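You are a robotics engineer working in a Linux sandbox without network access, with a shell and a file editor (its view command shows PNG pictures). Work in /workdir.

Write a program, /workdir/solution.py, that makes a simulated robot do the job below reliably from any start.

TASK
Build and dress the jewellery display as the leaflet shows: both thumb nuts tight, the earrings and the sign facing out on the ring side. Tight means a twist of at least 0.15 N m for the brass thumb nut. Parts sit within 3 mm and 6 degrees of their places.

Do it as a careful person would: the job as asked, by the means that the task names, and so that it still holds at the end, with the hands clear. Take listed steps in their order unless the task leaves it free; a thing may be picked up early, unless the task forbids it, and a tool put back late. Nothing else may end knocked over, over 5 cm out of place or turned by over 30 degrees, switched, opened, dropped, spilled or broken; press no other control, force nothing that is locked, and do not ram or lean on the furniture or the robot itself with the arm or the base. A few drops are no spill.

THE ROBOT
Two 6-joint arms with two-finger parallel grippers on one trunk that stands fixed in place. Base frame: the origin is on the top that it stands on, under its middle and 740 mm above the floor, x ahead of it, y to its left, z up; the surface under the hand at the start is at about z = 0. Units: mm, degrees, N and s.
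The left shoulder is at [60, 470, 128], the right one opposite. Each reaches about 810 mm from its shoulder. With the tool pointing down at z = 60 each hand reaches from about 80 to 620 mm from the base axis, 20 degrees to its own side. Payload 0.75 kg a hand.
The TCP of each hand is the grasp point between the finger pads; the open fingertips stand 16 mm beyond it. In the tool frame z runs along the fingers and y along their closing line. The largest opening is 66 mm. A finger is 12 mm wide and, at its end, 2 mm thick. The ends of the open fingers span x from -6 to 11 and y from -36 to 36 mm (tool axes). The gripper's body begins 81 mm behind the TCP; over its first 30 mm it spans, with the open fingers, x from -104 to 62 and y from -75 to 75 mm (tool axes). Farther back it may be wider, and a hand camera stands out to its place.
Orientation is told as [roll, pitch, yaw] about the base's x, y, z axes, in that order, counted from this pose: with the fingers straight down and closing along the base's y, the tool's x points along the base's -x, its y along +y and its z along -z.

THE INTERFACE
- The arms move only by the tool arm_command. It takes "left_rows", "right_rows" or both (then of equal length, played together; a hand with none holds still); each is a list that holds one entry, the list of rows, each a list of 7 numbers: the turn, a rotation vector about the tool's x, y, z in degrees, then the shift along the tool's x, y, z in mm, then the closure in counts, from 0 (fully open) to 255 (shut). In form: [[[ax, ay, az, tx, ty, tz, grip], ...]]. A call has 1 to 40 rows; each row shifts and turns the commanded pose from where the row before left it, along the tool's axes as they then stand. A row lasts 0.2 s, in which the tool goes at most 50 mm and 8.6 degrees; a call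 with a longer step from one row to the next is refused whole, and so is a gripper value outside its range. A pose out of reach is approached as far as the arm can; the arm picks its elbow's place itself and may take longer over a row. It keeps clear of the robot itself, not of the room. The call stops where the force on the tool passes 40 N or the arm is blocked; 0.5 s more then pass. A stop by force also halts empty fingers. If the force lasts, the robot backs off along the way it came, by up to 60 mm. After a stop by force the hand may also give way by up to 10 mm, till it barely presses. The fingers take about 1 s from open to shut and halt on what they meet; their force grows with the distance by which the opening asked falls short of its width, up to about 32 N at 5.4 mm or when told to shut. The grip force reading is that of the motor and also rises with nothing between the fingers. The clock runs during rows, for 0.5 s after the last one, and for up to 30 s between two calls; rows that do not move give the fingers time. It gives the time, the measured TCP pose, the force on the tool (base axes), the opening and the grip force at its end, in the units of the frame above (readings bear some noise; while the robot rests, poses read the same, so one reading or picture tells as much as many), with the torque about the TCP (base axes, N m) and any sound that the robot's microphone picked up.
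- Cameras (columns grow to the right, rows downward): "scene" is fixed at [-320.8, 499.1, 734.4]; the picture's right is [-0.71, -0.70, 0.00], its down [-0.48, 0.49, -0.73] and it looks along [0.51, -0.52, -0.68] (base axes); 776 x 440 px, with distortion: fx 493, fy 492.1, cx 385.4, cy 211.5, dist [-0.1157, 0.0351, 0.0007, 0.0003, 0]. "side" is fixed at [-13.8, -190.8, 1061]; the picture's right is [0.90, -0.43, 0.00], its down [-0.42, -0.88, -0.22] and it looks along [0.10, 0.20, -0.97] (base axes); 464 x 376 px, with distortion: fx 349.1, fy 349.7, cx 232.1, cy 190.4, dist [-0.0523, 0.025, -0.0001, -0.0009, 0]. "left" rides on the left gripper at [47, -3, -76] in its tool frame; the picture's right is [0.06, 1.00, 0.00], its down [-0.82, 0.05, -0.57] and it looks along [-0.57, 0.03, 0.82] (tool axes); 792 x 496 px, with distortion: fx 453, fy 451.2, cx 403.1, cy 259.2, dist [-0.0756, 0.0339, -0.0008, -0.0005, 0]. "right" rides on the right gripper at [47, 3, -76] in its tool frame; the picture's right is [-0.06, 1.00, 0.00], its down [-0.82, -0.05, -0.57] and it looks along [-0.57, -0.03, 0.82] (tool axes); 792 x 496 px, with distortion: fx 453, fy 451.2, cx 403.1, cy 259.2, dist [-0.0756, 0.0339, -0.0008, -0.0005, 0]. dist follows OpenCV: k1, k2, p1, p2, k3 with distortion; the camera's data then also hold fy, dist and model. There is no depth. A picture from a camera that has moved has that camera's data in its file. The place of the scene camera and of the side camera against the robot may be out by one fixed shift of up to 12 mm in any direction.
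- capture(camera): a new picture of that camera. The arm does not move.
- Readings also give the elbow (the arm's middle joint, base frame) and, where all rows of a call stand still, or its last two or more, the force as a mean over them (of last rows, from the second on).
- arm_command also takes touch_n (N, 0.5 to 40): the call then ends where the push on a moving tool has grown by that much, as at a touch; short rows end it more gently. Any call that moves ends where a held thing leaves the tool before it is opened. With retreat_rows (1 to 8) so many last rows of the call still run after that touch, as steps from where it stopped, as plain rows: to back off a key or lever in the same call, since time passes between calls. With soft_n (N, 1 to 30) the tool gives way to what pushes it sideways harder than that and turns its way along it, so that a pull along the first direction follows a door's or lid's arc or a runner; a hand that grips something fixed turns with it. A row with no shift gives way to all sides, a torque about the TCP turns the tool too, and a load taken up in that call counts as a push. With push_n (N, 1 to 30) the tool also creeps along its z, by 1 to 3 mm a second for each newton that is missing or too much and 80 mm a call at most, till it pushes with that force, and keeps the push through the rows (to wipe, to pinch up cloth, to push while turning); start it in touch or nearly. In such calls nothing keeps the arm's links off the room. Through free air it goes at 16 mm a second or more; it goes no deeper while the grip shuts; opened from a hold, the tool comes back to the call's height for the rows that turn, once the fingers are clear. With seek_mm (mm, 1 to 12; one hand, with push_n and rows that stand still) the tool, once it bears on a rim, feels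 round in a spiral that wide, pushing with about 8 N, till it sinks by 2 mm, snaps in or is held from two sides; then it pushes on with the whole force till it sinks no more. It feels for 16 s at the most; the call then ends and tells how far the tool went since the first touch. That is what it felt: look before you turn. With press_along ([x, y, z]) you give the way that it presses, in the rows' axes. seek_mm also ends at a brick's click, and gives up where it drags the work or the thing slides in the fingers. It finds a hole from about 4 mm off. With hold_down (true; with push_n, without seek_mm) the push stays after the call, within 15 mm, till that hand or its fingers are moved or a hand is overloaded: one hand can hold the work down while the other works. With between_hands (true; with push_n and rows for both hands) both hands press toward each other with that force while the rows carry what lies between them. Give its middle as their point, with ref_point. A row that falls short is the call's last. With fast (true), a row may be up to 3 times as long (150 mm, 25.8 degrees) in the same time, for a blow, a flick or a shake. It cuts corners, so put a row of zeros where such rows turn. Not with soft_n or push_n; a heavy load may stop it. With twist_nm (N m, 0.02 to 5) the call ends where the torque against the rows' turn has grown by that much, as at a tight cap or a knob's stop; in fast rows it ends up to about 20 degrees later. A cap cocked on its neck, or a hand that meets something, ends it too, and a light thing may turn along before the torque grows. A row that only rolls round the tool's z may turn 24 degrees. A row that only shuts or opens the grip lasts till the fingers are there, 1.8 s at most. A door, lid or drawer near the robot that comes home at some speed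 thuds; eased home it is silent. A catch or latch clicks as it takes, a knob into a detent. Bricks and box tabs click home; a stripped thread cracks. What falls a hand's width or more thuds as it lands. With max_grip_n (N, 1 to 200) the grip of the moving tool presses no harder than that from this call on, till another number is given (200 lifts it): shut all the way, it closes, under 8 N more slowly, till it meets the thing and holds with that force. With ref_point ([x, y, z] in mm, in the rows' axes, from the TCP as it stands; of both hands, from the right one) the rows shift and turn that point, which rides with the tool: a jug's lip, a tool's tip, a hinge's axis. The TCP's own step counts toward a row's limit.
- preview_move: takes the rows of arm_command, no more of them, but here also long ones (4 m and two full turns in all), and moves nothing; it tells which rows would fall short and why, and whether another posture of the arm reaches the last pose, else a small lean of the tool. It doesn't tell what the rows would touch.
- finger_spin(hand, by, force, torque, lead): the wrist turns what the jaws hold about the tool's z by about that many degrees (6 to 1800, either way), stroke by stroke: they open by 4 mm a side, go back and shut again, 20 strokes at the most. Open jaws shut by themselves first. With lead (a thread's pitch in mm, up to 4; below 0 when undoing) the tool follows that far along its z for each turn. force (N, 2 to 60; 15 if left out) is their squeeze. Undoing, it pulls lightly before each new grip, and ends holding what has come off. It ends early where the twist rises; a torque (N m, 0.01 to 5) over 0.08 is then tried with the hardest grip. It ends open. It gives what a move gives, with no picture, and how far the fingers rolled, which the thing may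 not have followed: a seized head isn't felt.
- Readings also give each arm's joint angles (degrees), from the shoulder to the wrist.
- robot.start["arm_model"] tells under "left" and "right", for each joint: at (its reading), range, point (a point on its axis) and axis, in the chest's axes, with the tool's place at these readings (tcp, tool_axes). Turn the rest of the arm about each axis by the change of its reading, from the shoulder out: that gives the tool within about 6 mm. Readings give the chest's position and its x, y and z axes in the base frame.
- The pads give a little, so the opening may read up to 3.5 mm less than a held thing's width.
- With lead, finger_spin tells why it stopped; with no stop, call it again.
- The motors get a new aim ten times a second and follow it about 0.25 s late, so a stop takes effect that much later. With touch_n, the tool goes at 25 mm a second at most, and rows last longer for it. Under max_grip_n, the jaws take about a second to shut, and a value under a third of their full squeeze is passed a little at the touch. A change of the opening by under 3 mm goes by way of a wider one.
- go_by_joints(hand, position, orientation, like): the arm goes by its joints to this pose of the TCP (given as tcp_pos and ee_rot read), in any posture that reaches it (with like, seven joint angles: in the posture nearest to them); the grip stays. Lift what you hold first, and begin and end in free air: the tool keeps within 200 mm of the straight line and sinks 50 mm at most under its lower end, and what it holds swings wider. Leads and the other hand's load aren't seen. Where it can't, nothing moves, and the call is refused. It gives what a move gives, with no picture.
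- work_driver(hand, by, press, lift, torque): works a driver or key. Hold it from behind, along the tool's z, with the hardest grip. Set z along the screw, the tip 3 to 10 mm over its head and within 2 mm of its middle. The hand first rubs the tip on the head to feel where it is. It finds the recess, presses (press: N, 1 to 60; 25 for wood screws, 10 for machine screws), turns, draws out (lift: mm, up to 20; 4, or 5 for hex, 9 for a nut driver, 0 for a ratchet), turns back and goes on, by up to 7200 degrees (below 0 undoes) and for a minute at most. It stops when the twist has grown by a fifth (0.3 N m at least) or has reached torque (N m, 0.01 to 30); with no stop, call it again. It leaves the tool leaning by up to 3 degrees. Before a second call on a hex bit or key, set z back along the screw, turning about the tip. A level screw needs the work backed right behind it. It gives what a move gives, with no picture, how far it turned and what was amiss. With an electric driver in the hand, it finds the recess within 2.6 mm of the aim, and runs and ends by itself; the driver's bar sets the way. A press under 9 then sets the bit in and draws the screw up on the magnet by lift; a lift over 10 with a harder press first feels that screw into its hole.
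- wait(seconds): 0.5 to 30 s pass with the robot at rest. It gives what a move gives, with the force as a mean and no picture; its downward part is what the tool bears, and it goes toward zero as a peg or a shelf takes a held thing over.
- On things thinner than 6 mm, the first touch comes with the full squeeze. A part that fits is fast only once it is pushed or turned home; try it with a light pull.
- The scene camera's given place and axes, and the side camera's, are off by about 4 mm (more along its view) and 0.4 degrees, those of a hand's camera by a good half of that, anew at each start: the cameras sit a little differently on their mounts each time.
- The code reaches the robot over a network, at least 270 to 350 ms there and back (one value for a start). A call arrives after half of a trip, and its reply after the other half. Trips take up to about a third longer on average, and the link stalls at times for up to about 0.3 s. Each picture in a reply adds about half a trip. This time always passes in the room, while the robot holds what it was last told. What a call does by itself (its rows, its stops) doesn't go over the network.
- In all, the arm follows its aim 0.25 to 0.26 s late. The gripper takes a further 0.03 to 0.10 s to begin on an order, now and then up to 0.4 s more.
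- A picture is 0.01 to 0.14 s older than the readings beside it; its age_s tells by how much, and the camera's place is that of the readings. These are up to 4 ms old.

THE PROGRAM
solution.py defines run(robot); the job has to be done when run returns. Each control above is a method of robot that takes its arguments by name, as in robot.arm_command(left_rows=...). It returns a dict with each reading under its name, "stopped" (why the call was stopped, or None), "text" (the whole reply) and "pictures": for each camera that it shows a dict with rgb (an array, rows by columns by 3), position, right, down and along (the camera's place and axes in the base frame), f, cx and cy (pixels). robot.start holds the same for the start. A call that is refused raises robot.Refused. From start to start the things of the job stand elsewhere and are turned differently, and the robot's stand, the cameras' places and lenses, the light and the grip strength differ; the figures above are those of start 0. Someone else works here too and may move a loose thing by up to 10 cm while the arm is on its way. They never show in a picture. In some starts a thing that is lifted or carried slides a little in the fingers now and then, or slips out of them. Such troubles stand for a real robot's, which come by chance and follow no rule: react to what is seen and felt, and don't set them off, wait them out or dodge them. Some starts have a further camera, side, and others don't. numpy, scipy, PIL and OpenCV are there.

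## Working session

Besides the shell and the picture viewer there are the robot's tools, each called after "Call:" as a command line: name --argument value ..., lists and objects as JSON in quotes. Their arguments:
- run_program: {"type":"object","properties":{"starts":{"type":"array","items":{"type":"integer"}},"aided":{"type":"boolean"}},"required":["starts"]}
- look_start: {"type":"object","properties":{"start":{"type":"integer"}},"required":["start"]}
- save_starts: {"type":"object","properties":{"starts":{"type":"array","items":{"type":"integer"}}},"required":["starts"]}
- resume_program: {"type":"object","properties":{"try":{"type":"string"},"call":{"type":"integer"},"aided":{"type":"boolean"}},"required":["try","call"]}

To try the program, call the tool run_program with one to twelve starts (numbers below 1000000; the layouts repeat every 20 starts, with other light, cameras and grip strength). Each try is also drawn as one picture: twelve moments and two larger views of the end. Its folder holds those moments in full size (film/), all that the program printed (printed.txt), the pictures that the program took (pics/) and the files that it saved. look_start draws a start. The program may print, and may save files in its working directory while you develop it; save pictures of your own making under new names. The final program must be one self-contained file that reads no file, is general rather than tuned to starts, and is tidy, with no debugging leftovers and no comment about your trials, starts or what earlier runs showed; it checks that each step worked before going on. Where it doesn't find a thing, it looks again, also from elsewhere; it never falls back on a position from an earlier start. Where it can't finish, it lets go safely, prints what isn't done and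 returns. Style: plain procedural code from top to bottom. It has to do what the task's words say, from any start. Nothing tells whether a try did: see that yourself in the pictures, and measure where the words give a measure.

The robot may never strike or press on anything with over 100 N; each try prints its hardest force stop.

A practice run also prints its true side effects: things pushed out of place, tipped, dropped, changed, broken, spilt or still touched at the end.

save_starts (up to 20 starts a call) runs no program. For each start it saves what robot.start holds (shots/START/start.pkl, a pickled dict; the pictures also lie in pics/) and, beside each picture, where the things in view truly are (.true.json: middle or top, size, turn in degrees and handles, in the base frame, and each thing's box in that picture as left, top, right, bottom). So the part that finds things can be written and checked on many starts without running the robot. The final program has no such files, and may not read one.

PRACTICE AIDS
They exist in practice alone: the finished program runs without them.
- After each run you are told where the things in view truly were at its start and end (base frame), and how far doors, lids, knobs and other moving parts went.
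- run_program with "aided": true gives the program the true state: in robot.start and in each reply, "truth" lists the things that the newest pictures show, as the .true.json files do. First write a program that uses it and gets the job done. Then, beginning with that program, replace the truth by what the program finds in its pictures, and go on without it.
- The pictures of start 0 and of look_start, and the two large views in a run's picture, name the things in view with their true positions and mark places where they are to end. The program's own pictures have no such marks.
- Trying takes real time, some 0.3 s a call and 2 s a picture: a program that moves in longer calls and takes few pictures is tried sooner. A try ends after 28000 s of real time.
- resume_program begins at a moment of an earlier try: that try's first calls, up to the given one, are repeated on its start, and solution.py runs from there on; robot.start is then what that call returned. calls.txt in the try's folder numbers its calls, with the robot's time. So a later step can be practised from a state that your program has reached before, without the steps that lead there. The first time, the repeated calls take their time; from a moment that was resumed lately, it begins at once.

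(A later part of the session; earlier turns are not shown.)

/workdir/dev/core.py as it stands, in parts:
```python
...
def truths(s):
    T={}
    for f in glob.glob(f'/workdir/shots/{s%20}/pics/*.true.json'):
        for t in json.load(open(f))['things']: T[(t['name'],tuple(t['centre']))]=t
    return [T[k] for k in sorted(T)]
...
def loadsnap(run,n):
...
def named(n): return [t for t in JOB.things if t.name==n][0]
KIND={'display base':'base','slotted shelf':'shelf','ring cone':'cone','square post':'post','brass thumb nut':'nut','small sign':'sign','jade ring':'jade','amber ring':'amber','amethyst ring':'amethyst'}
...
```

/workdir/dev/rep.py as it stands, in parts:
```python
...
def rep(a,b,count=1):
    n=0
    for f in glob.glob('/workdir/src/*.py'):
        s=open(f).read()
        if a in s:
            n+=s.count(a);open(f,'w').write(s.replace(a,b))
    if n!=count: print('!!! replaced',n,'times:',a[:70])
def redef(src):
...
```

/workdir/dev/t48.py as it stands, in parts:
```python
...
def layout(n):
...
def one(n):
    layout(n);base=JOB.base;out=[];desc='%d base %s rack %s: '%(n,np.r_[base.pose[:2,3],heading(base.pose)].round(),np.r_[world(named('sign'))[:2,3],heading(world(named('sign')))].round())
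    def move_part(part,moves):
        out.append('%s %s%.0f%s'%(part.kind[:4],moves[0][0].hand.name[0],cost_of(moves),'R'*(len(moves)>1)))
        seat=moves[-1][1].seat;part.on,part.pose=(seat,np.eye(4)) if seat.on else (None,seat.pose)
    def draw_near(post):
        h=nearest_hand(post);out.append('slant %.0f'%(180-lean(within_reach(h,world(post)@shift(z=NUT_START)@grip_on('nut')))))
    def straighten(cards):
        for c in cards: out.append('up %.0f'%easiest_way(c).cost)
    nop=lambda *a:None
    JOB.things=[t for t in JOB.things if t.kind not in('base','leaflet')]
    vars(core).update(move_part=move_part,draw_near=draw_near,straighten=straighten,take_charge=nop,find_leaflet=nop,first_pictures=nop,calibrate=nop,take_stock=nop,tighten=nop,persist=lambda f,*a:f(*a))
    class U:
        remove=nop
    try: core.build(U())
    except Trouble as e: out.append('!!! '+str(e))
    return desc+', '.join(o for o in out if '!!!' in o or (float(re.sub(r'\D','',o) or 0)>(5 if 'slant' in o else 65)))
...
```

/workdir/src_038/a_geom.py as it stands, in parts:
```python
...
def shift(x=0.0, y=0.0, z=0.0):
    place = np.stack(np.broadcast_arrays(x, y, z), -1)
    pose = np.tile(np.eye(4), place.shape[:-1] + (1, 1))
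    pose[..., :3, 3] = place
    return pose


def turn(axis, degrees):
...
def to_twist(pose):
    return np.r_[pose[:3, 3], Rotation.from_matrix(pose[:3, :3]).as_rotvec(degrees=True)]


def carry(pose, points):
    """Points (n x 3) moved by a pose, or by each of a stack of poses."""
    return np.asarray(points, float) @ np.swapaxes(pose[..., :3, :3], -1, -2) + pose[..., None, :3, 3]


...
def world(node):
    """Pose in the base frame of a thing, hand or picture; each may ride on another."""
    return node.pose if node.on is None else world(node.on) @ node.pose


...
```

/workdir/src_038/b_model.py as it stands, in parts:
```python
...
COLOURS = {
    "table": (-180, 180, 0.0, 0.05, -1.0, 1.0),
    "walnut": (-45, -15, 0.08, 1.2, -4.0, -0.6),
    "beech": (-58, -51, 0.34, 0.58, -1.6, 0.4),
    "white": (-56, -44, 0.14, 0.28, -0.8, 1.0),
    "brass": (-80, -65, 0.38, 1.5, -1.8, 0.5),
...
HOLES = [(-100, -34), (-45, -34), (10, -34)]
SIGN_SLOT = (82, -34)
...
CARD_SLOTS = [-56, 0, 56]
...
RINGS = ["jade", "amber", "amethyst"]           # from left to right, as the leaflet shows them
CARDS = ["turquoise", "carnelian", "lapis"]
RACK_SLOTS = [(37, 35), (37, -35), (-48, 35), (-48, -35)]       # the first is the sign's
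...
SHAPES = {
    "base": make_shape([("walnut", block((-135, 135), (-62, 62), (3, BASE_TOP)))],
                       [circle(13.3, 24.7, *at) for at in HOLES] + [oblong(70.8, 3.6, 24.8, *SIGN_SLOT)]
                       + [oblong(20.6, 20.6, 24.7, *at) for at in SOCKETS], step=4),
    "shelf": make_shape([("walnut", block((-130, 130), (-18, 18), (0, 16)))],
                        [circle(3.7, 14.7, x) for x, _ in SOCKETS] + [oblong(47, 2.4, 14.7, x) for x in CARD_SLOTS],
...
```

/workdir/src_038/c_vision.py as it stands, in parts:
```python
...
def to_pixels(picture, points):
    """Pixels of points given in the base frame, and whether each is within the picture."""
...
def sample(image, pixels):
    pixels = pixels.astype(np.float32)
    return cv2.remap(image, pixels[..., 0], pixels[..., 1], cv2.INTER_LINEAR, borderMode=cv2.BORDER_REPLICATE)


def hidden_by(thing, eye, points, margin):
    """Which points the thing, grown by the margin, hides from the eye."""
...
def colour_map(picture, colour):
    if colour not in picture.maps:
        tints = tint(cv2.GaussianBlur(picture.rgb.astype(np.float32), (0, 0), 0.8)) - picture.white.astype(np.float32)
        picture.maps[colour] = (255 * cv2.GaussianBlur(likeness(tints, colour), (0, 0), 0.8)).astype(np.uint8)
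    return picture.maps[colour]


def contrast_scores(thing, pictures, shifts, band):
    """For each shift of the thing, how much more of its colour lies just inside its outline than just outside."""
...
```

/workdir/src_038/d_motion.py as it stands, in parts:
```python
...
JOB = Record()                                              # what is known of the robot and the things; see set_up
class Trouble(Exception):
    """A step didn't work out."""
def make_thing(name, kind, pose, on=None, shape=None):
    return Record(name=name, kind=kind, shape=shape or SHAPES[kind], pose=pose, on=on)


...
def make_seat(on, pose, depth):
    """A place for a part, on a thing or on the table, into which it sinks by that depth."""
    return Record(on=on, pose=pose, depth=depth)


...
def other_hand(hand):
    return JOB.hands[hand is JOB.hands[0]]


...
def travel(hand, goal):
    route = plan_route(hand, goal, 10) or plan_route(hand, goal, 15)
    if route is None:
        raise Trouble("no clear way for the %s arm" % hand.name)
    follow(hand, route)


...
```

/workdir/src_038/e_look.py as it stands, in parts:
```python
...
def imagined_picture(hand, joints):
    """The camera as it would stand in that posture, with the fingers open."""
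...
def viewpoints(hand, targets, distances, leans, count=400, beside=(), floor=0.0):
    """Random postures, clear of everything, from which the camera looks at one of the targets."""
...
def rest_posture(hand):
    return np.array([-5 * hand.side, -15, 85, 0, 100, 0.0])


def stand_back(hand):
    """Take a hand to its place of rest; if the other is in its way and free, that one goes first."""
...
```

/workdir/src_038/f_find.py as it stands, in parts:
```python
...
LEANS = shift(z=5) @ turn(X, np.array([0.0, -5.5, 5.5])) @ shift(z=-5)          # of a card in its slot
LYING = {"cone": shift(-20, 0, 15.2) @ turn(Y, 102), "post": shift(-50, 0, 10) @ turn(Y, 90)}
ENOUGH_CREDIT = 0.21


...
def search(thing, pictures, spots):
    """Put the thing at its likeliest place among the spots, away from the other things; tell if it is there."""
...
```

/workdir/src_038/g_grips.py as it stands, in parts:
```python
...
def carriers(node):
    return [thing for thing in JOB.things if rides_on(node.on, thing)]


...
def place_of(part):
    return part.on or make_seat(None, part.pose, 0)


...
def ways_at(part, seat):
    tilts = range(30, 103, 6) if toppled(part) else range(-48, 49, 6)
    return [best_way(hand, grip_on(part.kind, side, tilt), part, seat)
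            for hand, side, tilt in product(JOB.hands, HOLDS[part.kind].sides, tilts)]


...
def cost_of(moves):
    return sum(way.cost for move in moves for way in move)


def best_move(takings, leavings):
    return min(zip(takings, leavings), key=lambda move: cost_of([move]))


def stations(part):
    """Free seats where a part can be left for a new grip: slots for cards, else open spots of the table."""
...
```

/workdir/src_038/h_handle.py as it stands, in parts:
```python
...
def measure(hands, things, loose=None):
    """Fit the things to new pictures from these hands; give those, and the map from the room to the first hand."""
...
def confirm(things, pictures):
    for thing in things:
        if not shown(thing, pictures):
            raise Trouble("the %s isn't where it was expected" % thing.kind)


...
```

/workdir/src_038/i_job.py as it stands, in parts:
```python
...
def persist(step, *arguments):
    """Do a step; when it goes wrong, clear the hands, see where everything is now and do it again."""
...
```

View /workdir/v/a.png

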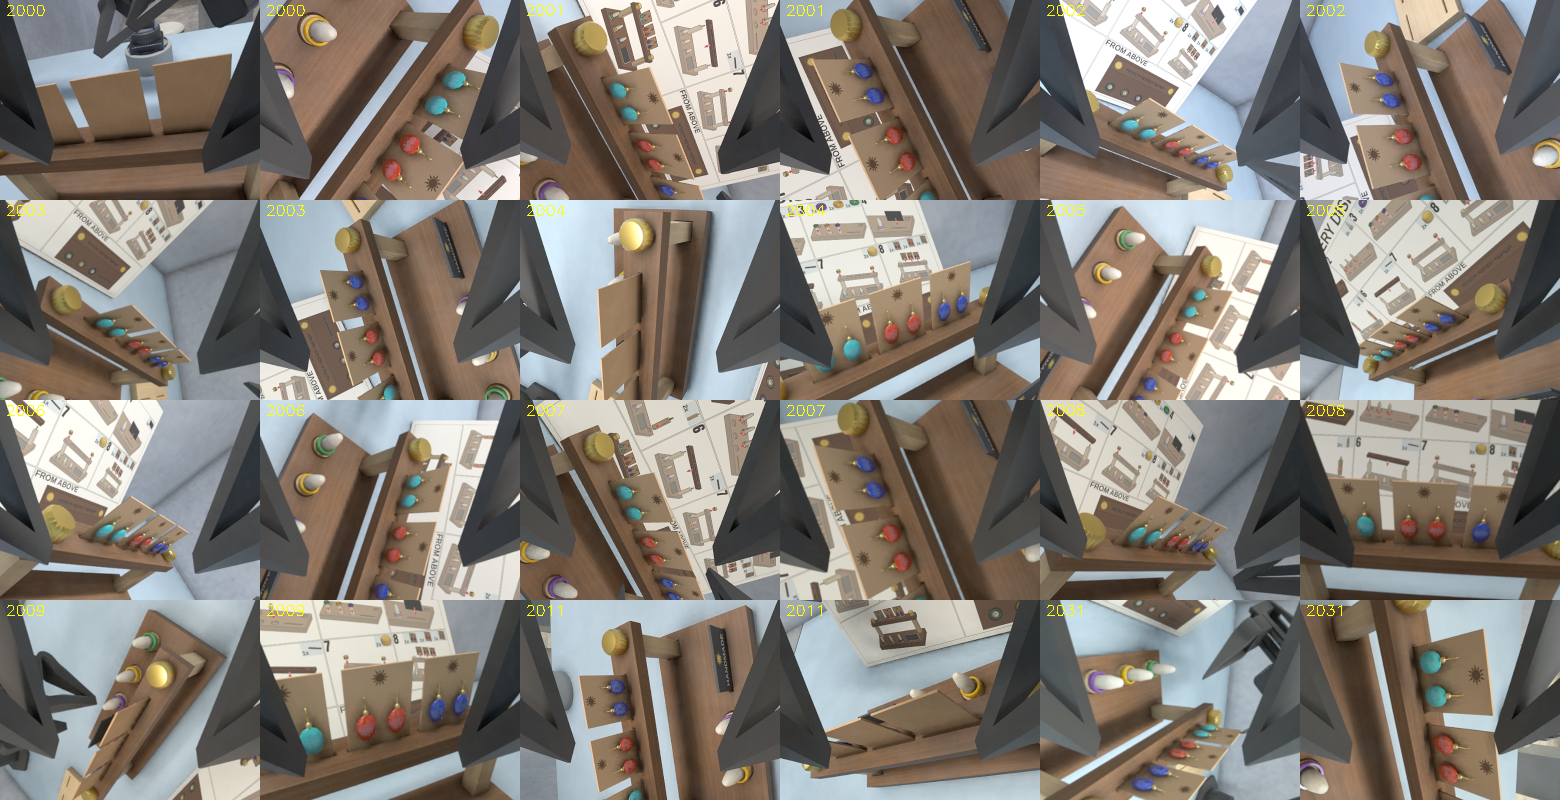

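```bash
cd /workdir && grep "TRUTH turquoise" runs/02[245]_*/log.txt | grep -v '\[-5' | cut -c1-150; python - <<'E'
import glob,re,numpy as np
for r in sorted(glob.glob('runs/02[1245]_*')):
    for l in open(r+'/log.txt'):
        m=re.search(r'p\d+ rack \[(.*)\]',l)
        if m:
            s=np.array(m.group(1).split(),float)
            if len(s)==12:
                o=np.argsort(-s);b=o[0]
                print(r[5:],'perm',b%6,'best %.2f margin %.2f facing margin %.2f'%(s[b],s[b]-s[o[1]],s[b]-s.reshape(2,6)[1-b//6].max()),end=' | ')
E
```

```text
runs/024_start1001/log.txt:1337.5 c646 p189 TRUTH turquoise earring card [ -1.54  30.98 144.  ] 0.00 {'tilt': 7}
runs/024_start1002/log.txt:1387.9 c661 p197 TRUTH turquoise earring card [ 56.49  33.25 144.  ] 0.00 {'tilt': 1}
runs/025_start1010/log.txt:1560.4 c740 p215 TRUTH turquoise earring card [ 54.88  32.94 144.  ] 0.00 {'tilt': 2}
runs/025_start1017/log.txt:1392.8 c662 p189 TRUTH turquoise earring card [ 55.11  33.32 144.  ] 0.00 {'tilt': 1}
runs/025_start1030/log.txt:1584.0 c753 p234 TRUTH turquoise earring card [ 55.98  30.98 144.  ] 0.00 {'tilt': 7}
runs/025_start1050/log.txt:1694.9 c795 p231 TRUTH turquoise earring card [ 56.47  30.99 144.  ] 0.00 {'tilt': 7}
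021_start31 perm 0 best 1.05 margin 0.14 facing margin 1.27 | 021_start32 perm 0 best 1.18 margin 0.23 facing margin 1.18 | 021_start33 perm 0 best 1.42 margin 0.21 facing margin 1.39 | 021_start36 perm 0 best 1.21 margin 0.08 facing margin 1.43 | 021_start37 perm 0 best 1.22 margin 0.03 facing margin 1.19 | 021_start38 perm 0 best 1.22 margin 0.11 facing margin 1.27 | 021_start39 perm 0 best 1.29 margin 0.10 facing margin 1.37 | 021_start45 perm 0 best 1.32 margin 0.15 facing margin 1.45 | 021_start50 perm 0 best 1.32 margin 0.17 facing margin 1.24 | 021_start52 perm 0 best 1.33 margin 0.24 facing margin 1.36 | 021_start53 perm 0 best 1.35 margin 0.21 facing margin 1.32 | 021_start56 perm 0 best 1.40 margin 0.15 facing margin 1.48 | 022_start20 perm 0 best 1.20 margin 0.00 facing margin 1.38 | 022_start21 perm 0 best 1.42 margin 0.17 facing margin 1.49 | 022_start22 perm 0 best 1.25 margin 0.10 facing margin 1.44 | 022_start23 perm 0 best 1.45 margin 0.18 facing margin 1.73 | 022_start24 perm 0 best 1.21 margin 0.16 facing margin 1.12 | 022_start26 perm 0 best 1.15 margin 0.15 facing margin 1.30 | 022_start27 perm 0 best 0.92 margin 0.16 facing margin 0.93 | 022_start28 perm 0 best 1.50 margin 0.20 facing margin 1.45 | 022_start29 perm 0 best 1.16 margin 0.17 facing margin 1.17 | 022_start30 perm 0 best 1.55 margin 0.14 facing margin 1.65 | 022_start34 perm 0 best 1.24 margin 0.06 facing margin 1.40 | 022_start35 perm 0 best 1.18 margin 0.07 facing margin 1.30 | 024_start1000 perm 0 best 1.35 margin 0.02 facing margin 1.47 | 024_start1001 perm 0 best 1.39 margin 0.17 facing margin 1.51 | 024_start1002 perm 0 best 1.07 margin 0.13 facing margin 1.20 | 024_start1003 perm 0 best 1.43 margin 0.15 facing margin 1.49 | 024_start1004 perm 0 best 1.31 margin 0.17 facing margin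 1.41 | 024_start1005 perm 0 best 1.44 margin 0.11 facing margin 1.53 | 024_start1006 perm 0 best 1.19 margin 0.09 facing margin 1.18 | 024_start1007 perm 0 best 1.51 margin 0.22 facing margin 1.71 | 024_start1008 perm 0 best 1.22 margin 0.09 facing margin 1.29 | 024_start1009 perm 0 best 1.27 margin 0.20 facing margin 1.31 | 024_start1010 perm 0 best 1.28 margin 0.18 facing margin 1.25 | 024_start45 perm 0 best 1.35 margin 0.17 facing margin 1.39 | 025_start1010 perm 0 best 1.29 margin 0.18 facing margin 1.31 | 025_start1011 perm 0 best 1.20 margin 0.12 facing margin 1.29 | 025_start1012 perm 0 best 1.16 margin 0.23 facing margin 1.22 | 025_start1013 perm 0 best 1.18 margin 0.20 facing margin 1.18 | 025_start1014 perm 0 best 1.19 margin 0.02 facing margin 1.08 | 025_start1015 perm 0 best 1.22 margin 0.04 facing margin 1.29 | 025_start1016 perm 0 best 1.16 margin 0.09 facing margin 1.23 | 025_start1017 perm 0 best 1.19 margin 0.01 facing margin 1.10 | 025_start1018 perm 0 best 1.33 margin 0.12 facing margin 1.39 | 025_start1019 perm 0 best 1.08 margin 0.15 facing margin 1.06 | 025_start1030 perm 0 best 1.20 margin 0.12 facing margin 1.18 | 025_start1050 perm 0 best 1.10 margin 0.09 facing margin 1.22 | 
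```

```bash
cd /workdir && for r in 024_start1002 025_start1010 024_start1001 025_start1017; do echo == $r; grep -E "TRUTH.*earring|PLAN (turq|carn|lapis)|TROUBLE" runs/$r/log.txt | cut -c1-150; done; grep -n "log_truth" src/*.py; python - <<'E'
import glob,os,cv2,numpy as np
ims=[]
for r in '024_start1001 024_start1002 025_start1010 025_start1017 025_start1030 025_start1050 038_start2014'.split():
    F=sorted(glob.glob('runs/'+r+'/pics/*.png'),key=lambda f:int(os.path.basename(f).split('_')[0]))[-2:]
    for f in F:
        im=cv2.resize(cv2.imread(f)[::-1,::-1][:400,140:660].copy(),None,fx=.5,fy=.5,interpolation=cv2.INTER_AREA)
        im=(255*(im/255)**.7).astype(np.uint8)
        cv2.putText(im,r[-4:],(5,15),0,.5,(0,255,255),1);ims.append(im)
ims.append(ims[0]*0)
cv2.imwrite('v/a.png',np.vstack([np.hstack(ims[i:i+5]) for i in range(0,15,5)]))
E
```

```text
== 024_start1002
1331.2 c630 p186 PLAN turquoise right 8.65 9.13 0.00 relay
1387.9 c661 p197 TRUTH turquoise earring card [ 56.49  33.25 144.  ] 0.00 {'tilt': 1}
1387.9 c661 p197 PLAN turquoise left 10.22 9.01 18.00 
1450.2 c695 p208 TRUTH turquoise earring card [-55.64  31.69 144.  ] 0.00 {'tilt': 7}
1450.2 c695 p208 PLAN carnelian right 8.56 9.13 12.00 
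1530.9 c735 p221 TRUTH carnelian earring card [ -0.9   31.24 144.  ] 0.00 {'tilt': 7}
1530.9 c735 p221 PLAN lapis right 8.35 8.83 6.00 
1592.3 c768 p233 TRUTH lapis earring card [ 55.66  32.1  144.  ] 0.00 {'tilt': 2}
== 025_start1010
1507.4 c711 p205 PLAN turquoise right 9.84 9.60 18.00 relay
1560.4 c740 p215 TRUTH turquoise earring card [ 54.88  32.94 144.  ] 0.00 {'tilt': 2}
1560.4 c740 p215 PLAN turquoise right 11.59 13.11 36.00 
1627.1 c774 p226 TRUTH turquoise earring card [-57.12  31.03 144.  ] 0.00 {'tilt': 6}
1627.1 c774 p226 PLAN carnelian right 9.58 11.05 24.00 
1687.0 c806 p236 TRUTH carnelian earring card [ -1.08  30.98 144.  ] 0.00 {'tilt': 7}
1687.0 c806 p236 PLAN lapis right 9.19 9.65 18.00 
1746.8 c838 p246 TRUTH lapis earring card [ 54.95  30.94 144.  ] 0.00 {'tilt': 7}
== 024_start1001
1278.5 c614 p177 PLAN turquoise right 10.67 12.28 30.00 relay
1337.5 c646 p189 TRUTH turquoise earring card [ -1.54  30.98 144.  ] 0.00 {'tilt': 7}
1337.5 c646 p189 PLAN turquoise left 10.69 9.71 24.00 
1400.5 c679 p200 TRUTH turquoise earring card [-56.55  31.02 144.  ] -1.00 {'tilt': 7}
1400.5 c679 p200 PLAN carnelian right 10.58 11.87 30.00 
1463.6 c712 p211 TRUTH carnelian earring card [ -0.54  31.   144.  ] -1.00 {'tilt': 5}
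1463.6 c712 p211 PLAN lapis right 8.81 10.42 18.00 
1522.8 c743 p221 TRUTH lapis earring card [ 54.49  29.96 144.  ] 0.00 {'tilt': 7}
== 025_start1017
1338.3 c632 p179 PLAN turquoise right 10.07 10.46 24.00 relay
1392.8 c662 p189 TRUTH turquoise earring card [ 55.11  33.32 144.  ] 0.00 {'tilt': 1}
1392.8 c662 p189 PLAN turquoise right 13.15 14.69 42.00 
1454.9 c696 p200 TRUTH turquoise earring card [-56.6   30.05 144.  ] 0.00 {'tilt': 7}
1454.9 c696 p200 PLAN carnelian right 10.86 12.38 30.00 
1517.5 c729 p211 TRUTH carnelian earring card [ -1.28  31.23 144.  ] 1.00 {'tilt': 7}
1517.5 c729 p211 PLAN lapis right 12.40 10.54 24.00 
1574.0 c759 p221 TRUTH lapis earring card [ 54.94  31.33 144.  ] 1.00 {'tilt': 7}
src/h_handle.py:199:    log_truth(part)
src/h_handle.py:356:    log_truth(nut)
src/y_dev.py:57:def log_truth(part):
```

View /workdir/v/a.png

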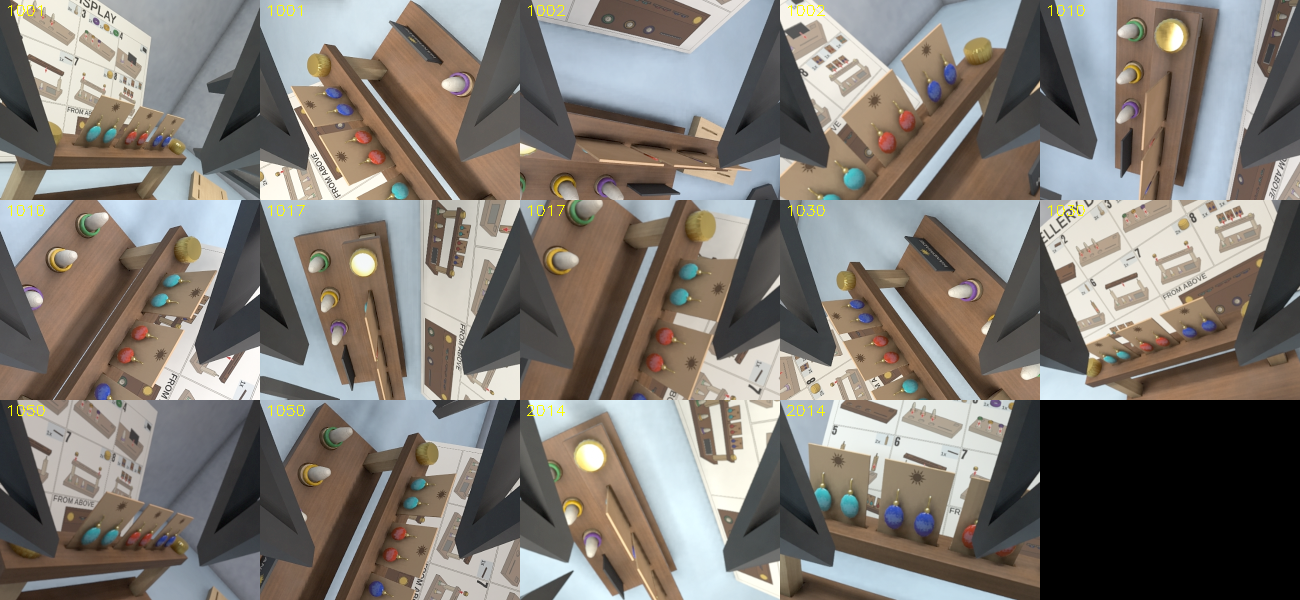

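```bash
cd /workdir && cat dev/rep.py; sed -n 130,180p src/f_find.py; sed -n 1,135p src/i_job.py; grep -n "def plan_moves" -A16 src/g_grips.py; grep -h " fetch " runs/02[45]_*/log.txt | awk '{print $7}' | sort -n | tr '\n' ' '; grep " fetch " runs/02[245]_start{28,1008}/log.txt 2>/dev/null; ls runs/037_start2008/pics | grep png | sed -n '140,200p' | tr '\n' ' '
```

```text
import glob
def rep(a,b,count=1):
    n=0
    for f in glob.glob('/workdir/src/*.py'):
        s=open(f).read()
        if a in s:
            n+=s.count(a);open(f,'w').write(s.replace(a,b))
    if n!=count: print('!!! replaced',n,'times:',a[:70])
def redef(src):
    import re
    for part in re.split(r'\n\n\n(?=def )',src.strip('\n')):
        name=re.match(r'def (\w+)',part).group(1);n=0
        for f in glob.glob('/workdir/src/*.py'):
            s=open(f).read();m=re.search(r'^def %s\(.*?\n\n\n'%name,s,re.S|re.M)
            if m: n+=1;open(f,'w').write(s[:m.start()]+part+'\n\n\n'+s[m.end():])
        if n!=1: print('!!! redef',name,n)
    fit([JOB.leaflet], pictures, [(JOB.leaflet, [10, 10, 0.1, 0.1, 0.1, 2])], (24, 10, 3))
    log("leaflet", to_twist(JOB.leaflet.pose))


def fill_rack(rack, pictures):
    """Tell which way the rack faces, and which card stands in which of its slots."""
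    def filled(way, order):
        return [make_thing(kind, kind, LEANS[int(kind in CARDS)], make_seat(rack, way @ shift(*slot, 8), 10))
                for kind, slot in zip(("sign",) + order, RACK_SLOTS)]

    fillings = [filled(turn(Z, angle), order) for angle in (0, 180) for order in permutations(CARDS)]
    scores = [sum(contrast_scores(card, pictures, np.zeros((1, 3)), 1.6)[0] for card in cards) for cards in fillings]
    log("rack", scores)
    sign, *cards = fillings[np.argmax(scores)]
    JOB.things += [sign, *cards]
    JOB.slots = {"sign": [sign.on], **{card.kind: [card.on for card in cards] for card in cards}}


def recheck(pictures):
    """Follow the things on the table to where the pictures show them; the parts that they don't show are missing."""
    for thing in [one for one in JOB.things if one.on is None and one.kind in ("base", "rack", *HOLDS)]:
        if thing.shape.radius > 80:             # shifted lengthways, a long thing would still half match its old place
            sweep(thing, pictures, spun(thing.pose, range(-42, 43, 6)), 110, 10, others_than(thing))
            home_in(thing, pictures)
        match([thing], pictures)
        log("recheck", thing.name, to_twist(world(thing)))
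        if thing.kind in HOLDS and credit(thing, pictures) < ENOUGH_CREDIT:
            lose(thing)


def take_stock():
    """Survey the table till all things are found, where they were or elsewhere. A lost part may lie on the base."""
    pictures = survey()
    find_leaflet(pictures)
    recheck(pictures)
    base_spots = carry(JOB.base.pose, list(product(range(-125, 126, 25), range(-50, 51, 25), [BASE_TOP + 10])))
    for attempt in range(3):
        pictures += survey() if attempt else []
        for thing in list(JOB.missing):
            if search(thing, pictures, TABLE_SPOTS) or thing.pose is not None and search(thing, pictures, base_spots):
                JOB.missing.remove(thing)
                JOB.things.append(thing)
                if thing.kind == "rack":
                    fill_rack(thing, pictures)
        snapshot("found", pictures)
        if not JOB.missing:
            return
    raise Trouble("not found: " + ", ".join(thing.kind for thing in JOB.missing))


# ---------------------------------------------------------------------------
# The job
# ---------------------------------------------------------------------------

def clear_hands():
    """Put back what is held, open the fingers and draw both hands away."""
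    for hand in JOB.hands:
        if hand.held:
            put_back(hand)
        elif hand.closure > closure_for(10):
            set_fingers(hand, closure_for(hand.width + 24))
    for hand in sorted(JOB.hands, key=lambda one: -one.pose[2, 3]):
        stand_back(hand)
        set_fingers(hand, 0)


def persist(step, *arguments):
    """Do a step; when it goes wrong, clear the hands, see where everything is now and do it again."""
    for attempt in range(4):
        try:
            if attempt:
                clear_hands()
                for hand in JOB.hands:
                    take_charge(hand)
                if JOB.base in JOB.things:
                    take_stock()
            return step(*arguments)
        except (Trouble, ValueError, JOB.robot.Refused) as trouble:     # a search with no result gives a ValueError
            log("TROUBLE", trouble, traceback.format_exc() * (type(trouble) is not Trouble))
            snapshot("trouble")
            JOB.troubles += 1
            if attempt == 3 or JOB.troubles > 10:
                raise Trouble(str(trouble)) from trouble
            print("Trying again:", trouble)


def occupant(seat):
    return next((thing for thing in JOB.things if thing.on is seat), None)


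def fill_next(wanted):
    """Fill the first empty seat that the arms can reach. A part that sits askew in it is set in anew."""
    loose = [thing for thing in JOB.things if all(thing.on is not seat for _, seat in wanted)]
    empty = [(kind, seat) for kind, seat in wanted if not occupant(seat)]
    for kind, seat in empty:
        parts = [part for part in loose if part.kind == kind]
        askew = [part for part in parts if norm((world(part) - world(seat))[:3, 3]) < 20]
        moves, part = min(((plan_moves(part, seat), part) for part in askew or parts), key=lambda p: cost_of(p[0]))
        if cost_of(moves) < np.inf:
            move_part(part, moves)
            snapshot("installed")
            return
    if empty:
        raise Trouble("no hand can bring the %s to its place" % empty[0][0])


def install(wanted):
    """Fill seats, each given as (kind of part, seat); give the parts set in."""
    while not all(occupant(seat) for _, seat in wanted):
        persist(fill_next, wanted)
    return [occupant(seat) for _, seat in wanted]


def fetch_out(part, wanted):
    """Move a part to an open spot if it could hardly be reached once the wanted ones stand in their seats."""
    present = JOB.things
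    JOB.things = present + [make_thing("planned", kind, world(seat)) for kind, seat in wanted]
    cost = min(way.cost for way in ways_at(part, place_of(part)))
    spots = stations(part)
    JOB.things = present
    log("fetch", part.name, cost)
    if cost > 30 and spots:
        takings = ways_at(part, place_of(part))
        moves = min(([best_move(takings, ways_at(part, spot))] for spot in spots), key=cost_of)
        if cost_of(moves) < np.inf:
            move_part(part, moves)


def straighten(cards):
    """Stand the cards upright in their slots, and see that they stay so."""
    leaning = cards
    for _ in range(4):
        for card in leaning:
            stand_upright(card)
        watch_with_both(cards[1])
        pictures, _ = measure(JOB.hands, cards + landmarks(cards[1].on))
        log("leans", *[lean(card.pose) for card in cards])
        confirm(cards, pictures)
        leaning = [card for card in cards if lean(card.pose) > 3.5]
        if not leaning:
            return
    raise Trouble("the %s keeps leaning" % leaning[0].kind)


def build(undone):
    """Go through the leaflet's steps, striking each off the list when it is done."""
    for hand in JOB.hands:
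        take_charge(hand)
    base = JOB.base
    find_leaflet(first_pictures())
    JOB.things.append(JOB.leaflet)
    persist(calibrate, base)
    JOB.things.append(base)
    persist(take_stock)

    cones = install([("cone", make_seat(base, shift(*at, 19), 7)) for at in HOLES])
    undone.remove("cones")
    install([(stone, make_seat(cone, shift(z=12), 42)) for stone, cone in zip(RINGS, cones)])
    undone.remove("rings")
    install([("sign", make_seat(base, shift(*SIGN_SLOT, 16), 10))])
    undone.remove("sign")

    frame = [("post", make_seat(base, shift(*at, 10), 16)) for at in SOCKETS]
    frame.append(("shelf", make_seat(base, shift(0, SOCKETS[0][1], 10 + POST_BODY), 24)))
    for nut in [thing for thing in JOB.things if thing.kind == "nut"]:
        persist(fetch_out, nut, frame)
    for post in install(frame[:2]):
        persist(draw_near, post)
    posts = install(frame[:2])              # anew, should the pull have unseated one
    undone.remove("posts")
    shelf, = install(frame[2:])
    undone.remove("shelf")
    nuts = install([("nut", make_seat(post, shift(z=NUT_START), 2)) for post in posts])
    undone.remove("nuts")
    for nut in nuts:
        persist(tighten, nut, [])
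        snapshot("installed")
    undone.remove("tightening the nuts")

    slots = [make_seat(shelf, shift(x, 0, 6), 10) for x in CARD_SLOTS]
    for stone in CARDS:
        JOB.slots[stone] += slots
    cards = install(list(zip(CARDS, slots)))
    undone.remove("earring cards")
    persist(straighten, cards)
96:def plan_moves(part, seat):
97-    """The easiest moves, each a way to take the part and a way to leave it, that bring it to the seat."""
98-    takings, leavings = ways_at(part, place_of(part)), ways_at(part, seat)
99-    plans = [[best_move(takings, leavings)]]
100-    if cost_of(plans[0]) > 70:
101-        for station in stations(part):
102-            between = ways_at(part, station)
103-            plans.append([best_move(takings, between), best_move(between, leavings)])
104-    return min(plans, key=cost_of)
105-
106-
inf 8.39 8.39 8.42 8.43 8.43 8.43 8.44 8.48 8.48 8.48 8.49 8.50 8.50 8.53 8.53 8.55 8.56 8.57 8.57 8.58 8.61 8.62 8.63 8.76 8.92 8.97 9.01 9.03 9.21 9.35 9.45 9.52 9.62 9.65 9.72 9.72 9.77 9.80 11.14 12.31 12.67 12.83 13.58 38.29 52.36 runs/024_start1008/log.txt: 711.0 c310 p113 fetch nut 7 38.29
runs/024_start1008/log.txt: 764.6 c334 p121 fetch nut 8 8.39
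413_left.png 415_right.png 416_left.png 421_right.png 422_left.png 427_right.png 428_left.png 431_left.png 434_left.png 437_left.png 443_left.png 444_right.png 449_left.png 450_right.png 454_left.png 455_right.png 459_left.png 460_right.png 469_right.png 471_right.png 474_right.png 476_right.png 478_right.png 480_right.png 482_right.png 484_right.png 486_right.png 489_left.png 491_left.png 493_left.png 495_left.png 498_left.png 500_left.png 502_left.png 504_left.png 506_left.png 508_left.png 511_left.png 515_left.png 522_left.png 523_right.png 527_left.png 528_right.png 532_left.png 533_right.png 539_right.png 542_right.png 550_right.png 551_left.png 553_right.png 554_left.png 558_right.png 559_left.png 563_right.png 564_left.png 568_left.png 570_left.png 579_left.png 587_left.png 595_left.png 604_left.png 
```

```bash
cd /workdir/dev && python - <<'E'
from rep import *
redef('''
def fill_rack(rack, pictures):
    """Tell which way the rack faces. The cards in it get their true names when their earrings are looked at."""
    fillings = [[make_thing(kind, kind, LEANS[int(kind in CARDS)], make_seat(rack, way @ shift(*slot, 8), 10))
                 for kind, slot in zip(["sign"] + CARDS, RACK_SLOTS)] for way in turn(Z, [0, 180])]
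    scores = [sum(contrast_scores(card, pictures, np.zeros((1, 3)), 1.6)[0] for card in cards) for cards in fillings]
    log("rack", scores)
    sign, *cards = fillings[np.argmax(scores)]
    JOB.things += [sign, *cards]
    JOB.slots = {"sign": [sign.on], **{card.kind: [card.on for card in cards] for card in cards}}
''')
rep('''def recheck(pictures):''','''def earrings_in_view(card, picture):
    """The pixels of some spots on a card's earrings, and how squarely the picture shows each (0 if not at all)."""
    spots, eye = carry(world(card), EARRING_SPOTS), world(picture)[:3, 3]
    pixels, seen = to_pixels(picture, spots)
    for other in picture.screens:
        if other is not card:
            seen &= ~hidden_by(other, eye, spots, 1.5)
    return pixels, seen * ((spots - eye) @ world(card)[:3, 1] / norm(spots - eye, axis=1)).clip(min=0)


def stones_of(cards, pictures):
    """The stone of each card, by the colour of its earrings; None if the pictures leave a doubt."""
    votes = np.zeros((len(cards), len(CARDS)))
    for (row, card), picture in product(zip(votes, cards), pictures):
        pixels, weights = earrings_in_view(card, picture)
        row += [sample(colour_map(picture, list(COLOURS).index(stone)), pixels[None])[0] @ weights / 255
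                for stone in CARDS]
    *_, (second, _), (best, order) = sorted((votes[:, order].trace(), order) for order in permutations(range(3)))
    log("stones", votes.ravel(), best - second)
    return [CARDS[k] for k in order] if best - second > 1.5 else None


def recheck(pictures):''')
rep('''ENOUGH_CREDIT = 0.21
''','''EARRING_SPOTS = list(product((-13.5, -8.5, 8.5, 13.5), [-4.5], (23, 26, 29)))
ENOUGH_CREDIT = 0.21
''')
rep('''def straighten(cards):
    """Stand the cards upright in their slots, and see that they stay so."""''','''def name_cards():
    """Look at the earrings in the rack, from one place after another, till it is clear which card is which."""
    cards = [thing for thing in JOB.things if thing.kind in CARDS]
    targets = [world(card)[:3, 3] + [0, 0, 26] for card in cards]
    views = [Record(hand=hand, joints=joints) for hand in JOB.hands for joints in
             viewpoints(hand, targets, (170, 320), (15, 65), 20000, [rest_posture(other_hand(hand))])[:200]]
    for view in views:
        camera = imagined_picture(view.hand, view.joints)
        camera.screens += JOB.things
        view.shares = np.array([earrings_in_view(card, camera)[1].mean() for card in cards])
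    pictures, shares = [], np.zeros(len(cards))
    for _ in range(5):
        view = views.pop(np.argmax([np.sqrt(shares + view.shares).sum() for view in views]))
        log("card view", view.hand.name, view.shares, view.joints, len(views))
        stand_back(other_hand(view.hand))
        travel(view.hand, view.joints)
        pictures += measure([view.hand], carriers(cards[0]))[0]
        confirm(carriers(cards[0]), pictures[-1:])
        stones, shares = stones_of(cards, pictures), shares + view.shares
        if stones:
            for card, stone in zip(cards, stones):
                card.name, card.kind, card.shape = stone, stone, SHAPES[stone]
            return
    raise Trouble("the earring cards can't be told apart")


def straighten(cards):
    """Stand the cards upright in their slots, and see that they stay so and are in the leaflet's order."""''')
rep('''        confirm(cards, pictures)
        leaning =''','''        confirm(cards, pictures)
        if stones_of(cards, pictures) not in (CARDS, None):
            raise Trouble("the earring cards aren't in the leaflet's order")
        leaning =''')
rep('''    slots = [make_seat(shelf, shift(x, 0, 6), 10) for x in CARD_SLOTS]
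''','''    persist(name_cards)
    slots = [make_seat(shelf, shift(x, 0, 6), 10) for x in CARD_SLOTS]
''')
redef('''
def fetch_out(part, wanted):
    """Move a part to an open spot if it would be harder to reach once the wanted ones stand in their seats."""
    present, takings = JOB.things, ways_at(part, place_of(part))
    JOB.things = present + [make_thing("planned", kind, world(seat)) for kind, seat in wanted]
    later, spots = ways_at(part, place_of(part)), stations(part)
    JOB.things = present
    log("fetch", part.name, min(way.cost for way in later), min(way.cost for way in takings))
    if min(way.cost for way in later) > min(way.cost for way in takings) + 4 and spots:
        moves = min(([best_move(takings, ways_at(part, spot))] for spot in spots), key=cost_of)
        if cost_of(moves) < np.inf:
            move_part(part, moves)


def plan_moves(part, seat):
    """The easiest moves, each a way to take the part and a way to leave it, that bring it to the seat."""
    takings, leavings = ways_at(part, place_of(part)), ways_at(part, seat)
    plans = [[best_move(takings, leavings)]]
    if cost_of(plans[0]) > 70:
        stops = [ways_at(part, station) for station in stations(part)]
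        for between in *permutations(stops, 1), *permutations(stops, 2):
            plans.append(list(map(best_move, [takings, *between], [*between, leavings])))
    return min(plans, key=cost_of)
''')
E
sed -i 's/vars(core).update(move_part/vars(core).update(name_cards=nop,move_part/' t48.py; time python t48.py '[42,51,61,112]' 2
```

```text
42 base [343.  56.  89.] rack [ 431. -411.  -87.]: !!! no hand can bring the sign to its place
51 base [431.  10.  82.] rack [ 370. -418. -112.]: !!! no hand can bring the sign to its place
61 base [430.  56. -86.] rack [ 421. -396.  -61.]: slant 9, turq r66R
112 base [437.  32. -84.] rack [ 327. -393.  -69.]: slant 7, turq r71R
real	0m41.244s
user	1m14.766s
sys	0m0.109s
```

```bash
cd /workdir/dev && cat x32.py; python - <<'E'
from core import *
rows=[]
for s in range(20):
    T=truths(s);print(s,' '.join('%s(%.0f,%.0f,%.0f)'%(t['name'].split()[-1][:3] if 'card' not in t['name'] else '',*t['centre'][:2],t['yaw']) for t in T if t['name'] in('display base','slotted shelf','small sign')), sorted({t['name'] for t in T}-set(KIND)-{c+' earring card' for c in CARDS}))
E
```

```text
rows=[[0.12, 0.42, 2.75, 6.3, 11.1, -5.1, 255], [0.33, 0.78, 5.46, 15.3, 20.5, -10.4, 255], [0.7, 1.01, 8.12, 29.4, 24.8, -15.2, 255], [0.9, 0.75, 8.01, 35.7, 15.0, -14.6, 255], [1.01, 0.48, 7.93, 39.0, 4.1, -13.5, 255], [1.06, 0.17, 7.83, 39.2, -7.4, -11.9, 255], [1.01, -0.1, 7.75, 36.1, -18.1, -10.0, 255], [0.91, -0.36, 7.67, 30.3, -27.6, -7.7, 255], [0.52, -0.36, 5.06, 15.3, -23.1, -3.6, 255], [0.23, -0.21, 2.53, 5.9, -12.6, -1.4, 255], [1.21, -0.63, 0.12, 5.0, -11.5, 4.8, 255], [2.33, -1.43, 0.2, 8.7, -23.5, 9.6, 255], [3.18, -2.54, 0.2, 9.4, -35.6, 14.2, 255], [2.77, -2.98, 0.12, 5.4, -35.4, 14.7, 255], [1.59, -2.2, 0.05, 1.4, -23.3, 10.2, 255], [0.72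, -1.17, 0.01, 0.0, -11.4, 5.2, 255], [-0.0, 0.0, 0.0, 0.0, -0.0, 0.0, 255], [-0.0, 0.0, 0.0, 0.0, -0.0, 0.0, 255]]
def run(robot):
    def go(steps):
        for k in range(0,len(steps),40):
            r=robot.arm_command(left_rows=[[[*map(float,np.roll(to_twist(s),3)),255] for s in steps[k:k+40]]])
        return r
    def where(r,n): return [(t['centre'],t['tilt'],t['yaw']) for t in r['truth'] if t['name']==n and t['centre'][1]>0 and t['centre'][0]>380]
    S=[from_twist(np.roll(r[:6],3)) for r in rows]
    slow=lambda S,n:[from_twist(to_twist(s)/n) for s in S for _ in range(n)]
    r=go(S[:2]);R=read_pose('left',r)[:3,:3];off=0
    r=go(slow(S[2:6],3)+slow(S[6:7],3)[:1]);print('abreast',r['left_tcp_pos'],where(r,'ring cone'),where(r,'square post'))
    robot.capture(camera='left');robot.capture(camera='scene')
    go([inv(s) for s in (slow(S[2:6],3)+slow(S[6:7],3)[:1])[::-1]])
    for o,n in ((0,2),(20,1),(15,1),(10,1),(5,1),(0,1)):
        go([shift(*(R.T@[o-off,0,0]))]);off=o
        r=go(slow(S[2:9],n));print(o,n,r['left_tcp_pos'],where(r,'square post'),'reach' in r['text'])
        if where(r,'square post')[0][1]>5: break
        go([inv(s) for s in slow(slow(S[2:9],n),3)[::-1]])
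0 bas(301,7,-87) she(195,10,-90) sig(241,-376,-89) []
1 bas(407,16,-89) she(127,-95,73) sig(450,-374,-64) []
2 bas(288,8,-97) she(118,-117,-94) sig(294,-294,-107) []
3 bas(344,-38,-103) she(155,-96,-82) sig(373,-372,-90) []
4 bas(387,-59,-90) she(220,-98,90) sig(308,-391,-105) []
5 bas(380,30,-97) she(240,20,-86) sig(368,-371,-85) []
6 bas(415,10,-90) she(268,-32,92) sig(330,-305,-92) []
7 bas(392,23,-95) she(186,69,-104) sig(326,-331,-88) []
8 bas(354,-11,-86) she(239,-24,90) sig(332,-295,-61) []
9 bas(415,-33,-91) she(164,-235,-175) sig(413,-431,-88) []
10 bas(439,-47,-93) she(160,-140,-109) sig(387,-438,-76) []
11 bas(406,-1,107) she(222,-44,103) sig(263,-341,-86) []
12 bas(389,-27,-90) she(170,23,114) sig(472,-435,-100) []
13 bas(394,-61,-86) she(160,-29,126) sig(423,-356,-95) []
14 bas(294,54,-91) she(190,-15,-91) sig(252,-332,-61) []
15 bas(405,-25,-91) she(301,25,88) sig(243,-299,-105) []
16 bas(342,-9,-90) she(236,27,-88) sig(351,-311,-81) []
17 bas(439,-34,-83) she(216,-121,-36) sig(302,-386,-55) []
18 bas(427,6,-98) she(157,-1,83) sig(326,-303,-76) []
19 bas(352,22,88) she(180,-35,92) sig(262,-341,-112) []
```

```bash
cd /workdir/dev && cat > t50.py <<'E'
from t48 import *
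def show(tag,W):
    print(tag,' '.join('%s%d/%d:%.0f'%(w.hand.name[0],s,t,w.cost) for w,(h,s,t) in zip(W,product(range(2),(0,180),range(-48,49,6))) if w.cost<np.inf))
for n in (42,51):
    layout(n);base=JOB.base
    for c,at in zip([t for t in JOB.things if t.kind=='cone'],HOLES): c.on,c.pose=make_seat(base,shift(*at,19),7),np.eye(4)
    JOB.things=[t for t in JOB.things if t.kind not in RINGS]
    s=named('sign');seat=make_seat(base,shift(*SIGN_SLOT,16),10)
    print(n,to_twist(world(s)),to_twist(world(seat)),[(t.kind,t.pose[:2,3].round()) for t in JOB.things if t.kind=='post'],JOB.leaflet.pose[:2,3],JOB.hands[1].offsets,JOB.hands[1].stand)
    show('rack',ways_at(s,s.on));show('rack180',ways_at(s,stations(s)[1]));show('base',ways_at(s,seat))
    JOB.things=[t for t in JOB.things if t.kind not in CARDS];show('rack nocards',ways_at(s,s.on))
E
python t50.py; cat > t51.py <<'E'
# name_cards views + stones_of on stored survey pictures
from core import *
import core,time
DEV.quiet=False
for r in sys.argv[1:]:
    pics,=loadsnap(r,1)
    cards=[t for t in JOB.things if t.kind in CARDS];print(r,stones_of(cards,pics))
    class Stop(Exception):pass
    def sb(h): raise Stop
    core.stand_back=sb;t=time.time()
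    JOB.things.remove(named('sign'))
    try: core.name_cards()
    except Stop: print('t',time.time()-t)
E
python t51.py 025_start1014 024_start1000 025_start1017 025_start1015 025_start1012 024_start1002 025_start1019 025_start1011 2>&1 | sed 's/  */ /g'
```

```text
42 [ 431.49 -410.92    8.      0.      0.    -87.  ] [378.94 137.73  16.     0.     0.    88.76] [('post', array([299., 232.])), ('post', array([ 362., -197.]))] [443.36  60.11] [ 0.07  0.56  0.23 -3.01  1.29 -3.36] [-5.12  3.52  1.56]
rack r0/-30:16 r0/-24:11 r0/-18:10 r0/-12:9 r0/-6:9 r0/0:8 r0/6:9 r180/-24:10 r180/-18:10 r180/-12:9 r180/-6:9 r180/0:8 r180/6:9 r180/12:9 r180/18:10 r180/24:11 r180/30:14 r180/36:16 r180/42:33
rack180 r0/-24:10 r0/-18:10 r0/-12:9 r0/-6:9 r0/0:8 r0/6:9 r0/12:9 r0/18:10 r0/24:11 r0/30:14 r0/36:16 r0/42:33 r180/-30:16 r180/-24:11 r180/-18:10 r180/-12:9 r180/-6:9 r180/0:8 r180/6:9
base l0/-30:15 l0/-24:11 l0/-18:10 l0/-12:9 l0/-6:9 l0/0:8 l0/6:8 l0/12:8 l0/18:9 l0/24:11 l0/30:16 l0/36:45 l180/-42:25 l180/-36:16 l180/-30:12 l180/-24:10 l180/-18:9 l180/-12:8 l180/-6:8 l180/0:8 l180/6:8 l180/12:9 l180/18:10 l180/24:13 l180/30:38 r0/-42:26 r0/-36:19
rack nocards r0/-48:15 r0/-42:13 r0/-36:12 r0/-30:11 r0/-24:10 r0/-18:9 r0/-12:8 r0/-6:8 r0/0:8 r0/6:9 r180/-24:10 r180/-18:9 r180/-12:8 r180/-6:8 r180/0:8 r180/6:8 r180/12:8 r180/18:9 r180/24:10 r180/30:11 r180/36:12 r180/42:13 r180/48:15
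51 [ 370.   -417.63    8.     -0.     -0.   -111.73] [476.95  85.87  16.     0.     0.    81.71] [('post', array([ 421., -186.])), ('post', array([431., 195.]))] [535.41  -5.91] [ 0.29  0.93 -0.1  -5.41  5.28  1.  ] [-7.1  -1.21  0.6 ]
rack r0/-30:17 r0/-24:12 r0/-18:10 r0/-12:9 r0/-6:9 r0/0:9 r0/6:9 r0/12:12 r180/-30:12 r180/-24:11 r180/-18:10 r180/-12:9 r180/-6:9 r180/0:9 r180/6:9 r180/12:9 r180/18:10 r180/24:11 r180/30:14 r180/36:16 r180/42:33
rack180 r0/-30:12 r0/-24:11 r0/-18:10 r0/-12:9 r0/-6:9 r0/0:9 r0/6:9 r0/12:9 r0/18:10 r0/24:11 r0/30:14 r0/36:16 r0/42:33 r180/-30:17 r180/-24:12 r180/-18:10 r180/-12:9 r180/-6:9 r180/0:9 r180/6:9 r180/12:12
base l0/-6:13 l0/0:11 l0/6:9 l0/12:9 l0/18:9 l0/24:11 l0/30:15 l180/-42:24 l180/-36:15 l180/-30:12 l180/-24:10 l180/-18:10 l180/-12:9 l180/-6:9 l180/0:13 l180/6:27 r0/-42:27
rack nocards r0/-48:16 r0/-42:14 r0/-36:12 r0/-30:11 r0/-24:10 r0/-18:9 r0/-12:9 r0/-6:8 r0/0:8 r0/6:9 r0/12:12 r180/-30:12 r180/-24:10 r180/-18:9 r180/-12:9 r180/-6:8 r180/0:8 r180/6:8 r180/12:8 r180/18:9 r180/24:10 r180/30:11 r180/36:12 r180/42:14 r180/48:19
 0.0 c0 p0 stones [0. 0. 0. 0. 0.21 0. 0. 0. 0. ] 0.00
025_start1014 None
 0.0 c0 p0 card view right [0.55 0.79 0.67] [115.85 11.83 110.59 -14.21 105.21 87.61] 399
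t 5.051795244216919
 0.0 c0 p0 stones [0. 0. 0. 0. 1.8 0. 0. 0. 0. ] 0.00
024_start1000 None
 0.0 c0 p0 card view right [0.65 0.82 0.72] [102.86 -7.63 111.95 -8.27 101.49 86.8 ] 399
t 4.289110422134399
 0.0 c0 p0 stones [0. 0. 0. 0. 0.13 0. 0. 0. 0. ] 0.00
025_start1017 None
 0.0 c0 p0 card view right [0.59 0.61 0.7 ] [129.01 5.92 132.76 -21.67 110.21 32.38] 399
t 4.390989542007446
 0.0 c0 p0 stones [4.52 0. 0. 0. 1.65 0. 0. 0. 0. ] 1.65
025_start1015 ['turquoise', 'carnelian', 'lapis']
 0.0 c0 p0 card view right [0.74 0.82 0.71] [129.58 2.23 127.87 -44.93 102.89 -61.95] 399
t 4.369864225387573
 0.0 c0 p0 stones [19.18 0. 0. 0. 12.23 0. 0. 0. 13.94] 26.18
025_start1012 ['turquoise', 'carnelian', 'lapis']
 0.0 c0 p0 card view right [0.69 0.85 0.76] [ 76.05 5.54 125.4 -62.35 93.73 -31.32] 237
t 2.5442566871643066
 0.0 c0 p0 stones [6.47 0. 0. 0. 6.06 0. 0. 0. 2.67] 8.73
024_start1002 ['turquoise', 'carnelian', 'lapis']
 0.0 c0 p0 card view right [0.86 0.82 0.73] [115.57 -2.61 132.13 -30.42 91.06 77.68] 399
t 4.306037187576294
 0.0 c0 p0 stones [ 5.45 0. 0. 0. 11.19 0. 0. 0. 1.57] 7.01
025_start1019 ['turquoise', 'carnelian', 'lapis']
 0.0 c0 p0 card view left [0.71 0.85 0.73] [ -84.4 49.4 45.24 4.95 34.03 -119.07] 399
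t 4.205819606781006
 0.0 c0 p0 stones [3.92 0. 0. 0. 2.8 0. 0. 0. 1.57] 4.37
025_start1011 ['turquoise', 'carnelian', 'lapis']
 0.0 c0 p0 card view right [0.71 0.82 0.72] [116.47 -2.56 122.97 -23.53 116.22 13.97] 399
t 4.115028381347656
```

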